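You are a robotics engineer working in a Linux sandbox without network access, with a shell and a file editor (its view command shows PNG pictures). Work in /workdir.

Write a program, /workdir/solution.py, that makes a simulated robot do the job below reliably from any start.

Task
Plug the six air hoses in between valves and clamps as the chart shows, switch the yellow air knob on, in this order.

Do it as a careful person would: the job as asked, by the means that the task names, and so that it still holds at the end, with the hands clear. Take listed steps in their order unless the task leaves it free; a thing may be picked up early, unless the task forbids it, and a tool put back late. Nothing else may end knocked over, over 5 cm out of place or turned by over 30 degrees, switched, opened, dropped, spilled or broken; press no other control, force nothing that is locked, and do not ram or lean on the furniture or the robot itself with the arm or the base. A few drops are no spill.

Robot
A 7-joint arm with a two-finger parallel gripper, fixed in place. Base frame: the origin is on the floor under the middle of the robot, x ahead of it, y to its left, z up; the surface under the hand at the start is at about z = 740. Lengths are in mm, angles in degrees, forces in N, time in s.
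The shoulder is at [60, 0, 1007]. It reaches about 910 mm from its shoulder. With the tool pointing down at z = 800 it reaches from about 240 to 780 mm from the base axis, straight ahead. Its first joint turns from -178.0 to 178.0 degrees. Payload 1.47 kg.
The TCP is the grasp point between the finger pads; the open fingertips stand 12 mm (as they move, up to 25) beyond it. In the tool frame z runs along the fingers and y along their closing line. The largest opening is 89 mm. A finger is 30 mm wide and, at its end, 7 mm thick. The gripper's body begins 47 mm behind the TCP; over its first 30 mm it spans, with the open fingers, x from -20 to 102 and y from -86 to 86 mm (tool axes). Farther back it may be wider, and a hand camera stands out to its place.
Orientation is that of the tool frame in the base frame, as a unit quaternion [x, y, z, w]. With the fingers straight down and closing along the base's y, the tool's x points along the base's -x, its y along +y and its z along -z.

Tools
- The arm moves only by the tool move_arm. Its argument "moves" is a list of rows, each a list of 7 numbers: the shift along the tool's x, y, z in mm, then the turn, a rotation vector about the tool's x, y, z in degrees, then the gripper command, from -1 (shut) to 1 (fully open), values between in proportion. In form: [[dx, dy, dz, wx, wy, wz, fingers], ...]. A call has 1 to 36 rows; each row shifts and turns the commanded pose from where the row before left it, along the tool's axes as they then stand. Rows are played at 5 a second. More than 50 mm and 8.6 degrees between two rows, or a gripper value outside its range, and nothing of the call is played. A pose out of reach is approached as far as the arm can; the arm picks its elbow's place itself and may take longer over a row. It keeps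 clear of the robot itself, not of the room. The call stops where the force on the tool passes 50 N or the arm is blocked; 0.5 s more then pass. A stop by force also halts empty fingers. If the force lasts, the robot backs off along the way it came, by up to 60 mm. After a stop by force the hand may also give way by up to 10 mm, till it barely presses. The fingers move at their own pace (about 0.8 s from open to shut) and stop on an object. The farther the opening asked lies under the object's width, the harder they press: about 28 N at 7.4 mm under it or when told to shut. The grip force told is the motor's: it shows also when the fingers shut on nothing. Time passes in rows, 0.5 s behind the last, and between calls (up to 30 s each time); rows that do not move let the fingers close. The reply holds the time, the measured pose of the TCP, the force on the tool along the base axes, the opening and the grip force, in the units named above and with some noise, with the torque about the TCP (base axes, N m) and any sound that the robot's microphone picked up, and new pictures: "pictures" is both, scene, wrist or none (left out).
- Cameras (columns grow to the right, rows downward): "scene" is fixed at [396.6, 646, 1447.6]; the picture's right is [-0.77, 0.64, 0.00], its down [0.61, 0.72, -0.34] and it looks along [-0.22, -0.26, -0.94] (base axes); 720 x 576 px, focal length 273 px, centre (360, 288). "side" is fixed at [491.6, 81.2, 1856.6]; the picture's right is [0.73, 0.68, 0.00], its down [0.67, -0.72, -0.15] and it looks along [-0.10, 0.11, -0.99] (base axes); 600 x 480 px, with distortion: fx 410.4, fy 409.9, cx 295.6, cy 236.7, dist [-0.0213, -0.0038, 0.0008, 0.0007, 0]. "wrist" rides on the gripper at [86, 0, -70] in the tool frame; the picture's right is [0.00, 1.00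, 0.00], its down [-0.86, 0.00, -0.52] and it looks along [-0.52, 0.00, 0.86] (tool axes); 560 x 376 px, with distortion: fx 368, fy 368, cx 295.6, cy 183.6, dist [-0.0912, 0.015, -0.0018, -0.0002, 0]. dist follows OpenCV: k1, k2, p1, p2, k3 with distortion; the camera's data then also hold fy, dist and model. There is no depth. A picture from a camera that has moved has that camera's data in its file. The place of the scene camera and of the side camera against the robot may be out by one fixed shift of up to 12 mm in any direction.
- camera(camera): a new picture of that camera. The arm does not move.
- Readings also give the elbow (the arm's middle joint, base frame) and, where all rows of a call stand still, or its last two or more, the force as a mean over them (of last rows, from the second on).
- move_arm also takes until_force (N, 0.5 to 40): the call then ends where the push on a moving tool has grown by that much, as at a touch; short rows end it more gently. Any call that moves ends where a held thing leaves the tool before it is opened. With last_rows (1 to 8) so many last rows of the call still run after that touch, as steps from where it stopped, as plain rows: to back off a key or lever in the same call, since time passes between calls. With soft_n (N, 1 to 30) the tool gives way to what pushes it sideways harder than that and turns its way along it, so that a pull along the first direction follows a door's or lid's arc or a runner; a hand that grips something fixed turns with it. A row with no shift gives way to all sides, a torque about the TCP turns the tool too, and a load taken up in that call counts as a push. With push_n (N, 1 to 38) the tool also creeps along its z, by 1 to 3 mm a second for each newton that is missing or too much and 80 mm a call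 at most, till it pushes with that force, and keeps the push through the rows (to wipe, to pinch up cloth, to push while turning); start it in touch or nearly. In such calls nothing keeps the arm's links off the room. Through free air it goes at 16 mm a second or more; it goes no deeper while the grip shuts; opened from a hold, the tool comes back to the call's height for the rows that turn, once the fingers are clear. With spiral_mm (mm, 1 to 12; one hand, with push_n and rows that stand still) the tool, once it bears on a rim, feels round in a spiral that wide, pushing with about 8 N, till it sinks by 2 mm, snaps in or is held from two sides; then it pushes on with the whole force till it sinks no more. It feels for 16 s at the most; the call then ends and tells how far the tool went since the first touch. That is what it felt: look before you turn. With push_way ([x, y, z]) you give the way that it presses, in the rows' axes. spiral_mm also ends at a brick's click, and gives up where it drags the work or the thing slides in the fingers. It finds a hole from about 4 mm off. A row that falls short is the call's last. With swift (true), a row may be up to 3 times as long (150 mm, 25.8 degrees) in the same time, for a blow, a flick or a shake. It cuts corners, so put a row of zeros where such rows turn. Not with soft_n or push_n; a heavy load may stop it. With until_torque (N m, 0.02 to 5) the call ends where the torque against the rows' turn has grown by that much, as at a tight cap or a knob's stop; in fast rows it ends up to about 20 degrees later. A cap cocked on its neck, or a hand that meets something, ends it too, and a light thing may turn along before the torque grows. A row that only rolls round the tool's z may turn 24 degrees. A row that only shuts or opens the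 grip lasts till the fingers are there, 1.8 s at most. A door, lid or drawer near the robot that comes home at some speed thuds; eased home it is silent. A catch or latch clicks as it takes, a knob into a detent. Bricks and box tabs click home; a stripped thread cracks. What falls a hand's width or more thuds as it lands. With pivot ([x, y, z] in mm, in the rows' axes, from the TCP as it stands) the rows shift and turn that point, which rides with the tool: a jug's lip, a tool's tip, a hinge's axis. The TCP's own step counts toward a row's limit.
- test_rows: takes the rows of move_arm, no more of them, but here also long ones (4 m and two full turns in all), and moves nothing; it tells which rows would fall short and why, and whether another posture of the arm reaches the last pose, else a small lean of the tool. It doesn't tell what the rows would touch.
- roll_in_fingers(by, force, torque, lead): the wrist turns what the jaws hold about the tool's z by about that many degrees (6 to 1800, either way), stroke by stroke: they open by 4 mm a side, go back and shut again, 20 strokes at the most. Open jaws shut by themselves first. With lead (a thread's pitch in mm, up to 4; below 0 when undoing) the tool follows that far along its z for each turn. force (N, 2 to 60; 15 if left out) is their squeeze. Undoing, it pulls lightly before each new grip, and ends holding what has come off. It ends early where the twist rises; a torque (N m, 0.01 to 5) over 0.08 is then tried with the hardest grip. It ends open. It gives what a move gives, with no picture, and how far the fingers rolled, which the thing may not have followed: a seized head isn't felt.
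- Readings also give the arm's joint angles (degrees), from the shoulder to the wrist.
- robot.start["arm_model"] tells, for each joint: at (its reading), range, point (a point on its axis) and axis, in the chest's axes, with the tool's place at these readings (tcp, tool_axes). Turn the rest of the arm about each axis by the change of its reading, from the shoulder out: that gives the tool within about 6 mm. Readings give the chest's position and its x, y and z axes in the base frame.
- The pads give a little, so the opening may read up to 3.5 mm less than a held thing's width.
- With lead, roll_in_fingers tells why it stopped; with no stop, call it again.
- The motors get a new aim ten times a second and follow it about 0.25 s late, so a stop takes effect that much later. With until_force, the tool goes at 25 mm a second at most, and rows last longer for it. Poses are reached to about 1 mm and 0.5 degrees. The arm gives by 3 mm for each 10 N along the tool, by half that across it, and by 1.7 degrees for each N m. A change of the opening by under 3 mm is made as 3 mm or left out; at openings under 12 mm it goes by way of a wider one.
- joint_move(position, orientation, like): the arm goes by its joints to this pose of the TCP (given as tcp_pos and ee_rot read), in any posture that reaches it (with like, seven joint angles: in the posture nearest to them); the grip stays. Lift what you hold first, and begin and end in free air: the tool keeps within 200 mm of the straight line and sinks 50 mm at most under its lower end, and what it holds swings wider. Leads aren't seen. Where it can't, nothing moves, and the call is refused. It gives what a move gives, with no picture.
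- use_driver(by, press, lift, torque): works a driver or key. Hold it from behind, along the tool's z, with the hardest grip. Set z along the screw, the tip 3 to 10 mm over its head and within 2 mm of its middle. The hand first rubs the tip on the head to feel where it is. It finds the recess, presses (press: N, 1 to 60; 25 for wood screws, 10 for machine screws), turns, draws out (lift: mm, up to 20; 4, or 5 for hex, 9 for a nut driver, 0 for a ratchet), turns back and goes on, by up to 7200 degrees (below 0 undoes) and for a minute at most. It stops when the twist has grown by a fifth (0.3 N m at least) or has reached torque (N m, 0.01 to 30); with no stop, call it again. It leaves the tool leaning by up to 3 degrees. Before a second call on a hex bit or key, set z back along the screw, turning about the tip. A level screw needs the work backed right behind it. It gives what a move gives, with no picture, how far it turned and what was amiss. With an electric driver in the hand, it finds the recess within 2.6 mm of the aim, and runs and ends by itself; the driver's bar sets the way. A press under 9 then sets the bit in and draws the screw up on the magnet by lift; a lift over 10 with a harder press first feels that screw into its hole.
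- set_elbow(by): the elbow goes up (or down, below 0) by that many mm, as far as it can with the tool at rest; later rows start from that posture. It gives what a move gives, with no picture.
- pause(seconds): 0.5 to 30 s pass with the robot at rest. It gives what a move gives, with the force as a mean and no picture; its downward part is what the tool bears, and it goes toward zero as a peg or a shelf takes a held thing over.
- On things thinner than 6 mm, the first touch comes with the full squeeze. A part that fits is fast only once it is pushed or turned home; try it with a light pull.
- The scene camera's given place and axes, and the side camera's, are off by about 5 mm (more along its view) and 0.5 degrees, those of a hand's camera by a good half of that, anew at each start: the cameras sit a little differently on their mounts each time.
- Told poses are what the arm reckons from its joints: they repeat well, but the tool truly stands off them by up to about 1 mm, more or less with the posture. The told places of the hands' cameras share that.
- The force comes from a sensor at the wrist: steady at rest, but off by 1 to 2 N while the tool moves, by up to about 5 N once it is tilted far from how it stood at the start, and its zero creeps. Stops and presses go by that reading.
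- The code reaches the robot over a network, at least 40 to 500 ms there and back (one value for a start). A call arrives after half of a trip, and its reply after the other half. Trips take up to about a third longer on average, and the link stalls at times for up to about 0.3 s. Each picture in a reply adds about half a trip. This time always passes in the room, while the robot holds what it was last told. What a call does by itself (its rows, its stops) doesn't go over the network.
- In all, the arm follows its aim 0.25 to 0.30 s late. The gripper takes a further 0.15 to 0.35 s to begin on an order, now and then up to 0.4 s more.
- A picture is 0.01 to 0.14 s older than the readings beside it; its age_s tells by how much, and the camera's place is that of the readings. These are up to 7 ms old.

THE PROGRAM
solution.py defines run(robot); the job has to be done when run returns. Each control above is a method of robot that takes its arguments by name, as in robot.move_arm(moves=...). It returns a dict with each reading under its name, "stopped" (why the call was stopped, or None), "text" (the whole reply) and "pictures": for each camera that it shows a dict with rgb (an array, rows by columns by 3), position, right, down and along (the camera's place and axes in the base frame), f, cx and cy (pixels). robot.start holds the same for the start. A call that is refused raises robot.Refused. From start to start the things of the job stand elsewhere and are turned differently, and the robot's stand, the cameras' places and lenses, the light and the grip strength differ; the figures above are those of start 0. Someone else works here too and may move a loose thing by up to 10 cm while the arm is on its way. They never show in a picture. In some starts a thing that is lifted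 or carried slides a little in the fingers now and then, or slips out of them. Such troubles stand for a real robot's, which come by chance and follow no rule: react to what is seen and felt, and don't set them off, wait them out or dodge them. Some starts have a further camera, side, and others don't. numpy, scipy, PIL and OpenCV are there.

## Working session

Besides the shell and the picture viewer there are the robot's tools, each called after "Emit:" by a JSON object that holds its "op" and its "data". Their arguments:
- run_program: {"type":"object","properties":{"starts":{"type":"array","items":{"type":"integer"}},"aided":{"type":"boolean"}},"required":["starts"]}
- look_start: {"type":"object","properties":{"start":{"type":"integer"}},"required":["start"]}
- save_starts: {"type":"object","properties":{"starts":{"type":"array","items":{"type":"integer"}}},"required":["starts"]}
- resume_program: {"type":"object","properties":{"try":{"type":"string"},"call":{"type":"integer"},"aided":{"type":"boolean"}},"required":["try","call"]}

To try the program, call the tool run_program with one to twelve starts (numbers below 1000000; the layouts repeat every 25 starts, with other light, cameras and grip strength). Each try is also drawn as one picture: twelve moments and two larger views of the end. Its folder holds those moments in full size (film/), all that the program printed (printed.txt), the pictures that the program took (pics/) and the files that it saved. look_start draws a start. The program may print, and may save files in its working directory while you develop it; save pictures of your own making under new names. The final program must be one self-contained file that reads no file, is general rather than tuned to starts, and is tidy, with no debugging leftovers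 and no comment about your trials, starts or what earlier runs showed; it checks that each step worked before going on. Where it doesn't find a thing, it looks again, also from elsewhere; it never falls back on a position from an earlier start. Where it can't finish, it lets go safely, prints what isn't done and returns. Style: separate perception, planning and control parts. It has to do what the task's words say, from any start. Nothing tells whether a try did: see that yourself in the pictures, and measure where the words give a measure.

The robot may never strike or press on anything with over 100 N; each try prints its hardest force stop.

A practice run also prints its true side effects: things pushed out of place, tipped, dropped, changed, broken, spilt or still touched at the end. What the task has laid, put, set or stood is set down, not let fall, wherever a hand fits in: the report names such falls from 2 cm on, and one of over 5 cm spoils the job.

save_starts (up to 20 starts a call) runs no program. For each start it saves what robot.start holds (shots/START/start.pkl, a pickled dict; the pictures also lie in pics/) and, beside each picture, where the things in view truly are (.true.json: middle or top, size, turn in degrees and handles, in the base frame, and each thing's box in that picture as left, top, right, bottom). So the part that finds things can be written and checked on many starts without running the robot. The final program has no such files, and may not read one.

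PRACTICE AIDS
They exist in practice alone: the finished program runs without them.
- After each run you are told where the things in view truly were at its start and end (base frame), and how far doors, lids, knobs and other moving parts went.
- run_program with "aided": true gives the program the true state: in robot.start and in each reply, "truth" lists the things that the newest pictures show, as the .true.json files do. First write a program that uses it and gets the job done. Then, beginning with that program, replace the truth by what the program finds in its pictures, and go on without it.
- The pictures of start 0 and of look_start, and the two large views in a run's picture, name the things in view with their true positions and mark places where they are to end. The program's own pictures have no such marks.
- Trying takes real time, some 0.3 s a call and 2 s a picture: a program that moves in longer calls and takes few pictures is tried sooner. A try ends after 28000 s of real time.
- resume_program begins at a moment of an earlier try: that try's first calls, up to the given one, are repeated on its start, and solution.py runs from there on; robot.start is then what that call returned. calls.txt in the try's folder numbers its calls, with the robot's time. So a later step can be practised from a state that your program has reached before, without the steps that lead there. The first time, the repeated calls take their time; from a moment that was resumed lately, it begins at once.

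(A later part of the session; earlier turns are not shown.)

```bash
cd /workdir; ls; wc -l src/*; cat src/a_*.py src/b_*.py
```

```text
__pycache__
dev
pics
runs
shots
solution.py
src
start0
tmp
  287 src/a_geometry.py
  193 src/b_views.py
  318 src/c_things.py
  258 src/d_postures.py
  407 src/e_plans.py
  158 src/f_control.py
  377 src/g_job.py
 1998 total
"""Plug six air hoses in between valves and clamps as the chart shows, then turn the air on.

Lengths are in mm, angles in degrees, forces in N. The file has five parts: the known shapes of
robot and panel, perception, planning, control, and the job itself.
"""
import itertools
from dataclasses import dataclass
from functools import cached_property, lru_cache

import cv2
import numpy as np
from scipy.optimize import least_squares
from scipy.sparse.csgraph import dijkstra
from scipy.spatial.transform import Rotation

# =================================================================================================
# Shapes and kinematics
# =================================================================================================

UP = np.array([0.0, 0.0, 1.0])
BENCH_Z = 740.0

# The panel's frame: u runs from the valves to the clamps, v to the left, z is the base frame's.
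VALVES = {"1": 48.0, "2": 0.0, "3": -48.0}
CLAMPS = {"A": 112.0, "B": 0.0, "C": -112.0}
PORTS = {(name, colour): np.array([u, v, 791.3])
         for name, v in VALVES.items() for colour, u in (("red", -70.0), ("blue", -32.0))}
PORTS.update({(name, colour): np.array([u, v, 790.0])
              for name, v in CLAMPS.items() for colour, u in (("red", 103.0), ("blue", 33.0))})
KNOB = np.array([-62.0, -130.0, 806.0])

# Solid parts as (u from, u to, v from, v to, z from, z to).
KNOB_HANDLE = (-82, -42, -150, -110, 770, 807)
PANEL_PARTS = [(-118, 172, -170, 170, 700, 750), (-90, -12, -76, 76, 700, 764),
               (-86, -38, -154, -106, 700, 777), (-68, -56, -106, -76, 700, 768),
               (-70, 260, -188, -170, 700, 751)]
for _v in VALVES.values():
    PANEL_PARTS += [(-89, -13, _v - 20, _v + 20, 700, 791), (-113, -89, _v - 12, _v + 12, 700, 783)]
for _v in CLAMPS.values():
    PANEL_PARTS += [(18, 118, _v - 18, _v + 18, 700, 790), (118, 140, _v - 6, _v + 6, 700, 777),
                    (136, 153, _v - 7, _v + 7, 700, 819), (136, 178, _v - 7, _v + 7, 804, 819)]
PLATE_MIDDLE = (-114, 168, -166, 166, 749, 750)
BENCH_FRONT = -212.0
CHART_FOOT = 185.0

# Parts of the panel that share a colour with the plugs.
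PAINTED = {colour: [(u - 15, u + 15, v - 15, v + 15, z - 1, z + 1)
                    for (_, tint), (u, v, z) in PORTS.items() if tint == colour]
           for colour in ("red", "blue")}
PAINTED["red"] += [(132, 182, v - 11, v + 11, 762, 823) for v in CLAMPS.values()]
PAINTED["brass"] = [(-90, -34, -158, -102, 748, 810), (-71, -53, -106, -74, 752, 772)]

# A plug from hose to tip: (station from, station to, radius, whether it is brass).
PLUG_PARTS = [(-40.0, -23.0, 3.0, False), (-23.0, -18.5, 5.3, False), (-18.5, 1.0, 7.0, False),
              (1.0, 9.0, 7.5, True), (9.0, 21.0, 3.3, True), (21.0, 23.0, 2.2, True)]
PLUG_TIP = 23.0
PLUG_WIDTH = 14.4
SEATED_HEIGHT = 8.0
LYING_Z = BENCH_Z + 8.0
HOSE_RADIUS = 3.0
HOSE_LENGTH = 378.0
# How far a resting hose turns in each of 30 steps from a plug to the top of its bend.
HOSE_BENDS = np.interp(np.arange(30), [12, 19, 23, 29], [0.0, 1.2, 11.0, 11.5])

FULL_GAP = 88.7
LENS_PLACE = np.array([86.0, 0.0, -70.0])
LENS_AXES = np.array([[0.0, 1.0, 0.0], [-0.856, 0.0, -0.517], [-0.517, 0.0, 0.856]])

SHOULDER = np.array([60.0, 0.0, 1007.0])
MAST = np.array([-99.0, 174.0])
LINK_TWIST = np.radians([0, -90, 90, 90, 90, 90, -90])
LINK_A = np.array([0, 0, 0, 52.5, 77.5, 0, 76.0])
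LINK_D = np.array([0, 0, 293.0, 0, 342.5, 0, 247.0])
JOINT_SIGN = np.array([1, 1, 1, -1, 1, 1, 1])
JOINT_ZERO = np.array([0, 0, 0, 180, 0, 0, 0])
JOINT_RANGE = np.array([[-175.0, 175], [-116, 118], [-175, 175], [-3, 181], [-175, 175],
                        [-95, 178], [-175, 175]])


def unit(v):
    v = np.asarray(v, float)
    return v / (np.linalg.norm(v, axis=-1, keepdims=True) + 1e-12)


def distance(a, b):
    return np.linalg.norm(np.asarray(a) - b, axis=-1)


def segment_points(a, b, count):
    shares = np.linspace(0, 1, count)[:, None]
    return a[..., None, :] + shares * (b - a)[..., None, :]


def heading(angle):
    return np.array([np.cos(np.radians(angle)), np.sin(np.radians(angle)), 0.0])


def bearing(v):
    return np.degrees(np.arctan2(v[..., 1], v[..., 0]))


def wrapped(angle):
    return (angle + 180.0) % 360.0 - 180.0


def angle_between(a, b):
    return np.degrees(np.arccos(np.clip(np.sum(unit(a) * unit(b), axis=-1), -1, 1)))


def turn(axis, angle):
    return Rotation.from_rotvec(unit(axis) * np.radians(angle)).as_matrix()


def across(axis, upward=UP):
    """Two unit vectors square to an axis and to each other, the first also square to upward."""
    first = unit(np.cross(axis, upward if abs(axis @ upward) < 0.99 else np.roll(upward, 1)))
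    return first, np.cross(axis, first)


@dataclass
class Pose:
    """A place and the axes (columns) of the tool or of the panel, in the base frame."""
    p: np.ndarray
    R: np.ndarray

    def shifted(self, by):
        return Pose(self.p + by, self.R)

    def raised(self, by):
        return self.shifted(by * UP)

    def turned(self, R, about):
        return Pose(about + R @ (self.p - about), R @ self.R)

    def to_world(self, points):
        return np.asarray(points) @ self.R.T + self.p

    def to_local(self, points):
        return (np.asarray(points) - self.p) @ self.R

    def turn_to(self, other):
        return Rotation.from_matrix(other.R @ self.R.T).as_rotvec(degrees=True)

    def towards(self, other, share):
        part = Rotation.from_rotvec(share * self.turn_to(other), degrees=True).as_matrix()
        return Pose(self.p + share * (other.p - self.p), part @ self.R)


@dataclass
class Plug:
    """A plug's middle and its axis, which points to the tip."""
    centre: np.ndarray
    axis: np.ndarray

    def at(self, station):
        return self.centre + np.multiply.outer(station, self.axis)

    def to_world(self, pose):
        return Plug(pose.to_world(self.centre), pose.R @ self.axis)

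    def to_local(self, pose):
        return Plug(pose.to_local(self.centre), self.axis @ pose.R)


def fingertip_z(gap):
    return -30.0 + np.sqrt(55.0 ** 2 - (gap / 2 - 8.85) ** 2)


def finger_boxes(gap):
    """Pad and shank of both fingers as (x from, x to, y from, y to, z from, z to), tool frame."""
    y, z = gap / 2, fingertip_z(gap)
    one = [(-15, 15, y, y + 7, z - 19, z), (-15, 15, y, y + 13, z - 42, z - 19)]
    return one + [(a, b, -d, -c, e, f) for a, b, c, d, e, f in one]


def body_boxes(gap):
    """Knuckles, housing, the block on its back, the camera and its strut, tool frame."""
    y, z = gap / 2, fingertip_z(gap)
    return [(-15, 15, y, y + 28, -62, z - 42), (-15, 15, -y - 28, -y, -62, z - 42),
            (-12, 12, -y - 46, y + 46, -90, -45), (-24, 24, -48, 48, -85, -47),
            (-37, 37, -50, 50, -185, -85), (-59, -30, -22, 22, -127, -85),
            (74, 107, -21, 21, -100, -64), (35, 80, -7, 7, -130, -90)]


def box_distance(points, boxes):
    """Signed distance of each point to the nearest box."""
    boxes = np.asarray(boxes, float)
    best = np.full(points.shape[:-1], np.inf)
    for low, high in zip(boxes[:, 0::2], boxes[:, 1::2]):
        d = np.maximum(low - points, points - high)
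        outside = np.sqrt(np.sum(np.maximum(d, 0) ** 2, axis=-1))
        best = np.minimum(best, outside + np.minimum(d.max(axis=-1), 0))
    return best


def box_range(frame, boxes, eye, rays):
    """How far each ray goes from the eye till it meets one of a frame's boxes."""
    boxes, ways = np.asarray(boxes, float), (rays @ frame.R)[:, None] + 1e-9
    low, high = ((boxes[:, k::2] - frame.to_local(eye)) / ways for k in (0, 1))
    enter, leave = np.minimum(low, high).max(axis=-1), np.maximum(low, high).min(axis=-1)
    return np.where((enter < leave) & (leave > 0), enter, np.inf).min(axis=-1)


def box_points(boxes, spacing):
    """A lattice of points on the faces of boxes."""
    points = []
    for box in boxes:
        ticks = [np.linspace(a, b, int(np.ceil((b - a) / spacing)) + 1)
                 for a, b in zip(box[0::2], box[1::2])]
        lattice = np.stack(np.meshgrid(*ticks), axis=-1).reshape(-1, 3)
        points.append(lattice[box_distance(lattice, [box]) > -1e-6])
    return np.vstack(points)


def link_turn(joint, angle):
    c, s, one = np.cos(angle), np.sin(angle), np.ones_like(angle)
    ct, st = np.cos(LINK_TWIST[joint]), np.sin(LINK_TWIST[joint])
    rows = [c, -s, 0 * one, s * ct, c * ct, -st * one, s * st, c * st, ct * one]
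    return np.stack(rows, axis=-1).reshape(np.shape(angle) + (3, 3))


def link_frames(q):
    """Origins and axes of the seven links for joint angles q; the last link is the tool."""
    q = np.radians(np.asarray(q, float) * JOINT_SIGN + JOINT_ZERO)
    p, R = SHOULDER, np.broadcast_to(np.eye(3), q.shape[:-1] + (3, 3))
    origins, axes = [], []
    for joint in range(7):
        p = p + R[..., 0] * LINK_A[joint]
        R = R @ link_turn(joint, q[..., joint])
        p = p + R[..., 2] * LINK_D[joint]
        origins.append(p)
        axes.append(R)
    return np.stack(origins, axis=-2), np.stack(axes, axis=-3)


def joint_margin(q):
    return np.minimum(q - JOINT_RANGE[:, 0], JOINT_RANGE[:, 1] - q).min(axis=-1)


def inverse_kinematics(pose):
    """Joint angles that reach a pose, for a sweep of the last joint."""
    q7 = np.radians(np.arange(-170.0, 171.0, 2.5))
    R6 = pose.R @ np.swapaxes(link_turn(6, q7), -1, -2)
    wrist = pose.p - pose.R[:, 2] * LINK_D[6] - R6[..., 0] * LINK_A[6]
    shoulder = np.einsum("nji,nj->ni", R6, SHOULDER - wrist)
    upper, fore = np.hypot(LINK_A[3], LINK_D[2]), np.hypot(LINK_A[4], LINK_D[4])
    with np.errstate(invalid="ignore", divide="ignore"):
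        bend = np.arccos((upper ** 2 + fore ** 2 - np.sum(shoulder ** 2, 1)) / (2 * upper * fore))
        q4 = bend - np.arctan2(LINK_A[3], LINK_D[2]) - np.arctan2(LINK_A[4], LINK_D[4])
        radial = -LINK_A[3] * np.cos(q4) - LINK_D[2] * np.sin(q4) - LINK_A[4]
        axial = -LINK_A[3] * np.sin(q4) + LINK_D[2] * np.cos(q4) - LINK_D[4]
        roll = np.arcsin(shoulder[:, 2] / radial)
    found = []
    for q5 in (roll, np.pi - roll):
        q6 = np.arctan2(axial, radial * np.cos(q5)) - np.arctan2(shoulder[:, 1], shoulder[:, 0])
        R3 = R6 @ np.swapaxes(link_turn(3, q4) @ link_turn(4, q5) @ link_turn(5, q6), -1, -2)
        for side in (1, -1):
            q1 = np.arctan2(side * R3[:, 1, 2], side * R3[:, 0, 2])
            q2 = side * np.arccos(np.clip(R3[:, 2, 2], -1, 1))
            q3 = np.arctan2(side * R3[:, 2, 1], -side * R3[:, 2, 0])
            found.append(np.column_stack([q1, q2, q3, q4, q5, q6, q7]))
    q = np.degrees(np.vstack(found))
    q = wrapped((q[np.isfinite(q).all(axis=1)] - JOINT_ZERO) * JOINT_SIGN)
    return q[joint_margin(q) > 5]


def track(q, poses):
    """Follow poses from each of the postures q with the least joint motion.

    Returns the joint angles (pose, posture, joint) and which postures never fell short.
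    """
    q, trail = np.array(q, float), []
    kept = np.ones(len(q), bool)
    for pose in poses:
        for _ in range(3):
            origins, axes = link_frames(q)
            miss = Rotation.from_matrix(pose.R @ np.swapaxes(axes[:, 6], 1, 2)).as_rotvec()
            error = np.hstack([pose.p - origins[:, 6], 200 * miss])
            spin = axes[..., 2] * JOINT_SIGN[:, None]
            jacobian = np.concatenate([np.cross(spin, origins[:, 6:] - origins), 200 * spin], 2)
            normal = np.swapaxes(jacobian, 1, 2) @ jacobian + 25 * np.eye(6)
            q = q + np.degrees(jacobian @ np.linalg.solve(normal, error[..., None]))[..., 0]
        kept &= (np.linalg.norm(error, axis=1) < 2) & (joint_margin(q) > 5)
        trail.append(q)
    return np.array(trail), kept



# =================================================================================================
# Perception
# =================================================================================================


def ramp(values, low, high):
    return np.clip((values - low) / (high - low), 0, 1)


class View:
    """A picture, its camera, and the hand that may hide part of it."""

    def __init__(self, picture, hand=None, gap=FULL_GAP):
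        self.rgb = np.asarray(picture["rgb"], np.float32)
        self.size = np.array(self.rgb.shape[1::-1])
        self.focal = np.array([picture["f"], picture.get("fy", picture["f"])], float)
        self.centre = np.array([picture["cx"], picture["cy"]], float)
        self.distortion = np.array(picture.get("dist", np.zeros(5)), float)
        axes = np.column_stack([picture["right"], picture["down"], picture["along"]])
        self.told = Pose(np.array(picture["position"], float),
                         Rotation.from_matrix(axes).as_matrix())
        self.hand, self.gap = hand, gap
        self.correct(np.zeros(6), np.ones(3))

    def mounted(self, mount):
        twist = Rotation.from_rotvec(mount[3:], degrees=True).as_matrix()
        return Pose(self.told.to_world(mount[:3]), self.told.R @ twist)

    def correct(self, mount, white, panel=None):
        """Allow for how the camera sits on its mount and for its colour cast.

        Brass has to be told from the bench's wood; before the panel a duller shade will do.
        """
        self.eye = self.mounted(mount)
        r, g, b = np.moveaxis(np.log(self.rgb / white.astype(np.float32) + 8), -1, 0)
        duller = np.float32(0.3) * (self.outline(panel, [PLATE_MIDDLE]) if panel else 0)
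        self.maps = {"red": ramp(r - np.maximum(g, b), 0.55, 0.95),
                     "blue": ramp(b - r, 0.2, 0.6) * ramp(b - g, 0.05, 0.25),
                     "brass": ramp(g - b + duller, 0.62, 0.95) * ramp(r - g, 0.7, 0.5)}

    def project(self, points, eye=None):
        local = (eye or self.eye).to_local(points)
        depth = np.maximum(local[..., 2], 1e-3)
        x, y = np.clip(local[..., 0] / depth, -2, 2), np.clip(local[..., 1] / depth, -2, 2)
        k1, k2, p1, p2, k3 = self.distortion
        r2 = x * x + y * y
        radial = 1 + r2 * (k1 + r2 * (k2 + r2 * k3))
        bent = [x * radial + 2 * p1 * x * y + p2 * (r2 + 2 * x * x),
                y * radial + 2 * p2 * x * y + p1 * (r2 + 2 * y * y)]
        pixels = np.stack(bent, axis=-1) * self.focal + self.centre
        return np.where((r2 < 4)[..., None], pixels, -1e3)

    def rays(self, pixels):
        matrix = np.eye(3)
        matrix[[0, 1], [0, 1]], matrix[:2, 2] = self.focal, self.centre
        flat = cv2.undistortPoints(np.reshape(pixels, (-1, 1, 2)).astype(float), matrix,
                                   self.distortion)[:, 0]
        return unit(np.column_stack([flat, np.ones(len(flat))]) @ self.eye.R.T)

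    def sample(self, image, points):
        """What an image holds where these points show, and zero outside it."""
        pixels = self.project(points).astype(np.float32).reshape(-1, 2)
        padded = np.pad(pixels, ((0, -len(pixels) % 1024 + 1024), (0, 0))).reshape(-1, 1024, 2)
        values = cv2.remap(image, padded, None, cv2.INTER_LINEAR)
        shape = image.shape[2:]
        return values.reshape((-1,) + shape)[:len(pixels)].reshape(np.shape(points)[:-1] + shape)

    def outline(self, frame, boxes):
        """The mask of the pixels that boxes cover."""
        mask = np.zeros(self.rgb.shape[:2], np.uint8)
        for box in boxes:
            pixels = self.project(frame.to_world(box_points([box], 12)))
            pixels = pixels[pixels[:, 0] > -1e3]
            if len(pixels) > 2:
                cv2.fillConvexPoly(mask, cv2.convexHull(np.round(pixels).astype(np.int32)), 1)
        return mask

    @cached_property
    def unhidden(self):
        """One where the fingers hide nothing."""
        if self.hand is None:
            return np.ones(self.rgb.shape[:2], np.float32)
        boxes = finger_boxes(self.gap) + body_boxes(self.gap)[:2]
        return 1 - cv2.dilate(self.outline(self.hand, boxes), np.ones((7, 7))).astype(np.float32)


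def level_grid(frame, us, vs, z):
    u, v = np.meshgrid(us, vs)
    return frame.to_world(np.stack([u, v, np.full_like(u, z)], axis=-1))


def panel_frame(x, y, z, yaw):
    return Pose(np.array([x, y, z], float), turn(UP, yaw))


def guess_panel(view):
    """Where the pattern of port rings and knob fits a picture best: (score, panel frame)."""
    cell, rim = 4.0, 45
    xs, ys = np.arange(-100, 1100, cell), np.arange(-900, 900, cell)
    grid = level_grid(panel_frame(0, 0, 0, 0), xs, ys, 791.0)
    spots = {}
    for colour, image in view.maps.items():
        flat = view.sample(image, grid)
        spot = cv2.GaussianBlur(flat, (0, 0), 2.0) - cv2.GaussianBlur(flat, (0, 0), 7.0)
        spots[colour] = np.tanh(spot / 0.25)
    marks = [(colour, place) for (_, colour), place in PORTS.items()] + 3 * [("brass", KNOB)]
    best = (-np.inf, None)
    for yaw in np.arange(-180, 180, 3.0):
        score = 0
        for colour, place in marks:
            dx, dy = np.round(turn(UP, yaw) @ place / cell)[:2].astype(int)
            score = score + spots[colour][rim + dy:dy - rim, rim + dx:dx - rim]
        row, column = np.unravel_index(score.argmax(), score.shape)
        if score[row, column] > best[0]:
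            best = (score[row, column], panel_frame(xs[column + rim], ys[row + rim], 0, yaw))
    return best


def find_ring(view, place, colour, reach=10.0):
    """The pixel at the middle of the port ring that is expected near a place, or None."""
    cell, half = 0.5, 32
    ticks = np.arange(-half - reach / cell, half + reach / cell + 1) * cell
    patch = view.sample(view.rgb, level_grid(Pose(place, np.eye(3)), ticks, ticks, 0.0))
    tint = (patch[..., 0] - patch[..., 2]) * (1 if colour == "red" else -1)
    radius = np.hypot(*np.mgrid[-half:half + 1, -half:half + 1]) * cell
    ring = cv2.GaussianBlur(((radius > 6.2) & (radius < 12.4)).astype(np.float32), (0, 0), 1.2)
    match = cv2.matchTemplate(tint, ring, cv2.TM_CCOEFF_NORMED)
    peak = np.array(np.unravel_index(match.argmax(), match.shape))
    if match.max() < 0.88 or peak.min() < 1 or peak.max() > len(match) - 2:
        return None
    row, column = peak
    lines = np.array([match[row, column - 1:column + 2], match[row - 1:row + 2, column]])
    fraction = 0.5 * (lines[:, 0] - lines[:, 2]) / (lines @ [1, -2, 1])
    return view.project(place + np.append((peak[::-1] + fraction) * cell - reach, 0))


def find_rings(view, panel):
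    """Pairs of a port's place in the panel and its pixel."""
    found = [(place, find_ring(view, panel.to_world(place), colour))
             for (_, colour), place in PORTS.items()]
    return [(place, pixel) for place, pixel in found if pixel is not None]


def fit_panel(views, panel):
    """The panel's frame and the wrist camera's error on its mount, from the port rings."""
    sightings = [(view, *map(np.array, zip(*rings)))
                 for view in views if (rings := find_rings(view, panel))]

    def misfit(x):
        frame = panel_frame(*x[:4])
        misses = [(view.project(frame.to_world(places), view.mounted(x[4:])) - pixels).ravel()
                  for view, places, pixels in sightings]
        return np.concatenate(misses + [x[2:3] / 2, x[4:7] / 5, x[7:] / 0.5])

    first = np.r_[panel.p, bearing(panel.R[:, 0]), np.zeros(6)]
    x = least_squares(misfit, first, loss="soft_l1").x
    return panel_frame(*x[:4]), x[4:]


def plate_white(view, panel):
    """The camera's colour cast, from the grey plate."""
    plate = level_grid(panel, np.arange(20.0, 150, 5), np.r_[-70.0:-40:5, 45.0:75:5], 750.0)
    seen = view.sample(view.rgb, plate)[view.sample(view.unhidden, plate) > 0.9]
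    white = np.median(seen, axis=0) if len(seen) else np.ones(3)
    return white / white.mean()


def read_chart(view, panel):
    """Which clamp each valve feeds, by the chart's straight blue lines; None if it is unclear."""
    v, z = np.meshgrid(np.arange(420.0, -260, -1), np.arange(740.0, 1040))
    face = panel.to_world(np.stack([215 + 0.36 * (z - BENCH_Z), v, z], axis=-1))
    blue, red = (view.sample(view.maps[colour], face) for colour in ("blue", "red"))
    disc = cv2.getStructuringElement(cv2.MORPH_ELLIPSE, (9, 9))
    blobs = cv2.morphologyEx((blue > 0.4).astype(np.uint8), cv2.MORPH_OPEN, disc)
    _, _, stats, dots = cv2.connectedComponentsWithStats(blobs)
    paper = cv2.blur(view.sample(view.rgb, face).min(axis=-1), (45, 45))
    bright = paper[dots[1:, 1].astype(int), dots[1:, 0].astype(int)] > 0.45 * paper.max()
    dots = dots[1:][bright & (stats[1:, 4] > 80) & (stats[1:, 4] < 450)]
    if len(dots) != 6:
        return None
    dots = dots[np.argsort(dots[:, 1])]
    valves, clamps = (row[np.argsort(row[:, 0])] for row in (dots[:3], dots[3:]))
    tint = view.sample(np.log(view.rgb[..., 2] + 8) - np.log(view.rgb[..., 0] + 8), face)
    thin = cv2.morphologyEx(tint, cv2.MORPH_TOPHAT, disc)
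    ink = cv2.dilate(np.maximum.reduce([ramp(thin, 0.1, 0.3), blue, 0.6 * red]), np.ones((3, 3)))
    lines = np.round(segment_points(valves[:, None], clamps[None], 60)).astype(int)
    drawn = ink[lines[..., 1], lines[..., 0]].mean(axis=-1)
    order = max(itertools.permutations(range(3)), key=lambda o: drawn[range(3), o].sum())
    if drawn[range(3), order].min() < 0.8:
        return None
    return {valve: list(CLAMPS)[k] for valve, k in zip(VALVES, order)}
```

```bash
cd /workdir; cat src/d_*.py
```

```text
# =================================================================================================
# Planning
# =================================================================================================

FURNITURE = [(BENCH_FRONT, 600, -1000, 1000, 0, BENCH_Z), (470, 900, -1000, 1000, 0, 2000),
             (-1500, 900, 820, 1200, 0, 2000)]
ARCH_TOP = 995.0


@lru_cache(maxsize=None)
def hand_points(gap, spacing):
    """Points on the fingers and on the rest of the hand, in the tool frame."""
    return box_points(finger_boxes(gap), spacing / 2), box_points(body_boxes(gap), spacing)


def plug_beads(plug):
    """Balls that fill a plug, as rows of x, y, z and radius."""
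    return np.column_stack([plug.at(np.array([-19.0, -12, -4, 4, 12, 20])), [5, 7, 7, 8, 4, 3]])


def hose_beads(line):
    points = along_line(line, np.arange(0, len(line) - 0.9, 0.5))
    return np.column_stack([points, np.full(len(points), HOSE_RADIUS)])


def arch_beads(plug, other):
    """Balls along the likely arch of a hose between two plugs, wider where it is less sure."""
    t = np.linspace(0, 1, 41)[:, None]
    weights = np.hstack([(1 - t) ** 3, 3 * t * (1 - t) ** 2, 3 * t ** 2 * (1 - t), t ** 3])
    stations = -PLUG_TIP - np.outer(np.arange(20.0, 300, 8), [0, 1])
    lines = weights @ np.hstack([plug.at(stations), other.at(stations[:, ::-1])])
    lengths = np.cumsum(np.linalg.norm(np.diff(lines, axis=1, prepend=lines[:, :1]), axis=2), 1)
    best = np.abs(lengths[:, -1] - HOSE_LENGTH).argmin()
    even = np.interp(t[:, 0] * lengths[best, -1], lengths[best], np.arange(len(t)))
    return np.column_stack([along_line(lines[best], even), HOSE_RADIUS + 40 * np.minimum(t, 1 - t)])


def backed_off(pose, by=70.0):
    return pose.shifted(-by * pose.R[:, 2])


def densified(poses, step=60.0, spin=15.0):
    """The poses with so many between them that no step is longer or turns farther."""
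    dense = [poses[0]]
    for a, b in zip(poses, poses[1:]):
        count = int(np.ceil(max(distance(a.p, b.p) / step, np.linalg.norm(a.turn_to(b)) / spin)))
        dense += [a.towards(b, k / count) for k in range(1, count + 1)]
    return dense


class Room:
    """What the arm has to keep clear of."""

    def __init__(self, panel, cameras):
        self.panel, self.cameras = panel, np.array(cameras)
        self.seated = set()
        self.arches = {}
        self.loose_arches = {}

    def place(self, u, v, z):
        return self.panel.to_world(np.array([u, v, z], float))

    def way(self, angle, tilt=90.0):
        """A direction that leans from straight down towards an angle in the panel's frame."""
        return (np.sin(np.radians(tilt)) * self.panel.R @ heading(angle)
                - np.cos(np.radians(tilt)) * UP)

    def seated_plug(self, port):
        return Plug(self.panel.to_world(PORTS[port]) + SEATED_HEIGHT * UP, -UP)

    def furniture_distance(self, points):
        local = self.panel.to_local(points)
        u, v, z = np.moveaxis(local, -1, 0)
        chart = np.maximum.reduce([0.95 * (CHART_FOOT + 0.3 * (z - BENCH_Z) - u), z - 1040,
                                   -220 - v, v - 420])
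        cameras = distance(points[..., None, :], self.cameras).min(axis=-1) - 50
        return np.minimum.reduce([box_distance(local, FURNITURE), chart, cameras])

    def solid_distance(self, points):
        plugs = [(u - 7, u + 7, v - 7, v + 7, 700, z + SEATED_HEIGHT + PLUG_TIP)
                 for u, v, z in (PORTS[port] for port in self.seated)]
        gaps = self.furniture_distance(points)
        local = self.panel.to_local(points)
        low = local[..., 2] < 840
        gaps[low] = np.minimum(gaps[low], box_distance(local[low], PANEL_PARTS + plugs))
        return gaps

    def open_distance(self, points):
        """The distance from the furniture and from all space that the panel's hoses may take."""
        spaces = [(-110, 180, -150, 150, 700, 900 if self.seated else 830)]
        for beads in [*self.arches.values(), *self.loose_arches.values()]:
            local = self.panel.to_local(beads[:, :3])
            (u, v, _), (far_u, far_v, _) = local.min(axis=0) - 35, local.max(axis=0) + 35
            spaces.append((u, far_u, v, far_v, 700, ARCH_TOP))
        return np.minimum(self.furniture_distance(points),
                          box_distance(self.panel.to_local(points), spaces))

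    def brushing(self, poses, gap, beads=()):
        """For each pose, how much the hand brushes hoses; infinite where it meets a solid."""
        p, R = np.array([pose.p for pose in poses])[:, None], np.array([pose.R for pose in poses])
        fingers, body = (self.solid_distance(p + points @ np.swapaxes(R, 1, 2)).min(axis=1)
                         for points in hand_points(gap, 16))
        beads = np.vstack([np.reshape(beads, (-1, 4)), *self.arches.values()])
        apart = box_distance((beads[:, :3] - p) @ R, finger_boxes(gap) + body_boxes(gap))
        closeness = np.clip(1 - apart / (2 * beads[:, 3] + 4), 0, 1.5).max(axis=1, initial=0)
        return np.where((fingers > 2.5) & (body > 5), 200 * closeness ** 2, np.inf)

    def pressing(self, plug, other):
        """How far the hose between two plugs would have to press down those that are in."""
        beads = np.vstack([arch_beads(plug, other), plug_beads(other)])[:, None]
        under = np.vstack([np.empty((0, 4)), *self.arches.values()])
        over = ramp(distance(beads[..., :2], under[:, :2]), 22 + under[:, 3], 8)
        return (over * (under[:, 2] + 2 * HOSE_RADIUS - beads[..., 2])).max(initial=0)

    def above(self, pose):
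        """A pose raised into open air, and drawn towards the robot as far as its reach demands."""
        outline = pose.to_world(np.vstack(hand_points(FULL_GAP, 200)))
        for inward in (0, 30, 60, 90, 120):
            shifts = np.outer(np.arange(0.0, 400, 20), UP) - inward * heading(bearing(pose.p))
            clear = self.open_distance(outline + shifts[:, None]).min(axis=1) > 20
            high = pose.shifted(shifts[clear.argmax() if clear.any() else -1])
            if len(inverse_kinematics(high)) > 25:
                break
        return high

    def way_out(self, pose):
        """From a pose at a plug, back along the fingers and then up into open air."""
        out = backed_off(pose)
        return [out, self.above(out)]

    def reach_cost(self, pose):
        q = inverse_kinematics(pose)
        q = q[::len(q) // 40 + 1]
        return posture_cost(q[self.arm_clearance(q) > 0]).min(initial=np.inf)

    def arm_clearance(self, q):
        """How far the links keep from the room, and the hand from the robot itself."""
        origins, axes = link_frames(q)
        upper = segment_points(origins[..., 0, :], origins[..., 3, :], 4)
        crook = origins[..., 3, :] + axes[..., 3, :, 0] * LINK_A[4]
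        fore = segment_points(crook, origins[..., 4, :], 5)
        flange = origins[..., 6, :] - axes[..., 6, :, 2] * LINK_D[6]
        wrist = np.stack([origins[..., 4, :], flange], axis=-2)
        links = np.concatenate([upper[..., 1:, :], fore, wrist], axis=-2)
        corners = np.array([[0, 0, 0], [0, 0, -80], [0, 0, -150], [80, 0, -82.0]])
        hand = origins[..., 6:, :] + corners @ np.swapaxes(axes[..., 6, :, :], -1, -2)
        column = np.broadcast_to(segment_points(SHOULDER - 330 * UP, SHOULDER, 5),
                                 upper.shape[:-2] + (5, 3))
        trunk = np.concatenate([column, upper], axis=-2)
        outer = np.concatenate([hand, wrist], axis=-2)
        return np.minimum.reduce([
            self.furniture_distance(links).min(axis=-1) - 70,
            distance(np.concatenate([links, hand], axis=-2)[..., :2], MAST).min(axis=-1) - 140,
            distance(outer[..., None, :], trunk[..., None, :, :]).min(axis=(-1, -2)) - 140,
            distance(hand[..., None, :], fore[..., None, :, :]).min(axis=(-1, -2)) - 95])

    def air_around(self, q, held=None):
        """How far arm and hand keep from everything, and the hose of a held plug if there is one.

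        That hose also has to hang over the bench.
        """
        origins, axes = link_frames(q)
        tcp, R = origins[..., 6, :], axes[..., 6, :, :]
        outline = np.vstack(hand_points(FULL_GAP, 200)) @ np.swapaxes(R, -1, -2)
        gaps = [self.open_distance(tcp[..., None, :] + outline).min(axis=-1) - 10,
                self.arm_clearance(q)]
        if held is not None:
            end = tcp - (280 + 100 * R[..., 2, :] @ held.axis)[..., None] * UP
            gaps += [self.open_distance(end), self.panel.to_local(end)[..., 0] - BENCH_FRONT]
        return np.minimum.reduce(gaps)


def posture_cost(q):
    """Low for a posture with the elbow up, the wrist bent the usual way and no joint near a limit."""
    elbow = link_frames(q)[0][..., 3, 2]
    return (2 * np.maximum(25 - joint_margin(q), 0) + 60 * ramp(q[..., 5], 25, -15)
            + 0.3 * np.maximum(SHOULDER[2] + 150 - elbow, 0)
            + 0.2 * np.maximum(np.abs(q[..., 2]) - 70, 0))


def travel(q, other):
    return np.abs(q - other).max(axis=-1) + 0.3 * np.abs(q - other).sum(axis=-1)


def best_posture(room, poses, near):
    """The posture for the first pose from which the arm follows all: (cost, first, last) or None."""
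    q = inverse_kinematics(poses[0])
    q = q[room.arm_clearance(q) > 0]
    if not len(q):
        return None
    effort = 0.15 * travel(q, near)
    order = np.argsort(effort + posture_cost(q))[:120]
    chosen = order[::max(len(order) // 30, 1)]
    trail, kept = track(q[chosen], densified(poses))
    kept &= (room.arm_clearance(trail) > 0).all(axis=0)
    jerk = np.abs(np.diff(trail, axis=0, prepend=trail[:1])).max(axis=(0, 2))
    cost = effort[chosen] + posture_cost(trail).max(axis=0) + np.maximum(jerk - 20, 0)
    best = np.where(kept & (jerk < 50), cost, np.inf).argmin()
    return (cost[best], trail[0, best], trail[-1, best]) if kept[best] and jerk[best] < 50 else None


def plan_route(room, start, goal, held=None):
    """Postures that lead through open air to the goal, also for a held plug's hose; or None."""
    least = np.clip(room.air_around(np.array([start, goal]), held).min(), -15, 0) - 3

    @lru_cache(maxsize=None)
    def passable(a, b):
        path = segment_points(stops[a], stops[b], 26)[1:-1]
        return room.air_around(path, held).min() > least

    chance = np.random.default_rng(0)
    vias = (start + chance.uniform(0, 1, (900, 1)) * (goal - start)
            + chance.normal(0, 1, (900, 7)) * chance.choice([8, 16, 30, 50], (900, 1)))
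    vias = vias[(joint_margin(vias) > 5) & (room.air_around(vias, held) > 15)]
    stops = np.vstack([start, goal, vias[:200]])
    places = link_frames(stops)[0][:, 6]
    costs = 20 + travel(stops[:, None], stops) + 0.1 * distance(places[:, None], places)
    for _ in range(300):
        lengths, before = dijkstra(costs, indices=1, return_predecessors=True)
        if not np.isfinite(lengths[0]):
            break
        route = [0]
        while route[-1] != 1:
            route.append(before[route[-1]])
        blocked = [step for step in zip(route, route[1:]) if not passable(*step)]
        if not blocked:
            return list(stops[route[1:]])
        for a, b in blocked:
            costs[a, b] = costs[b, a] = np.inf
    return None


def swings_wide(start, goal):
    """Whether the tool strays far from the straight line between two postures."""
    path = link_frames(segment_points(start, goal, 15))[0][:, 6]
    line = segment_points(path[0], path[-1], 40)
    return (distance(path[:, None], line).min(axis=1).max() > 160
            or path[:, 2].min() < line[:, 2].min() - 35 or np.abs(goal - start).max() > 150)


def looking_pose(target, way, reach, down):
    """The tool's pose with its camera looking this way at a target; down is the picture's."""
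    way = unit(way)
    right = unit(np.cross(down, way))
    R = np.column_stack([right, np.cross(way, right), way]) @ LENS_AXES
    return Pose(target - reach * way - R @ LENS_PLACE, Rotation.from_matrix(R).as_matrix())


def best_viewpoints(room, poses, near):
    """The postures for those of some (penalty, pose) that lie in open air, the easiest first."""
    options = []
    for penalty, pose in poses:
        found = best_posture(room, [pose], near)
        if found and room.air_around(found[1]) > 0:
            options.append((penalty + found[0], found[1]))
    return [posture for _, posture in sorted(options, key=lambda option: option[0])]
```

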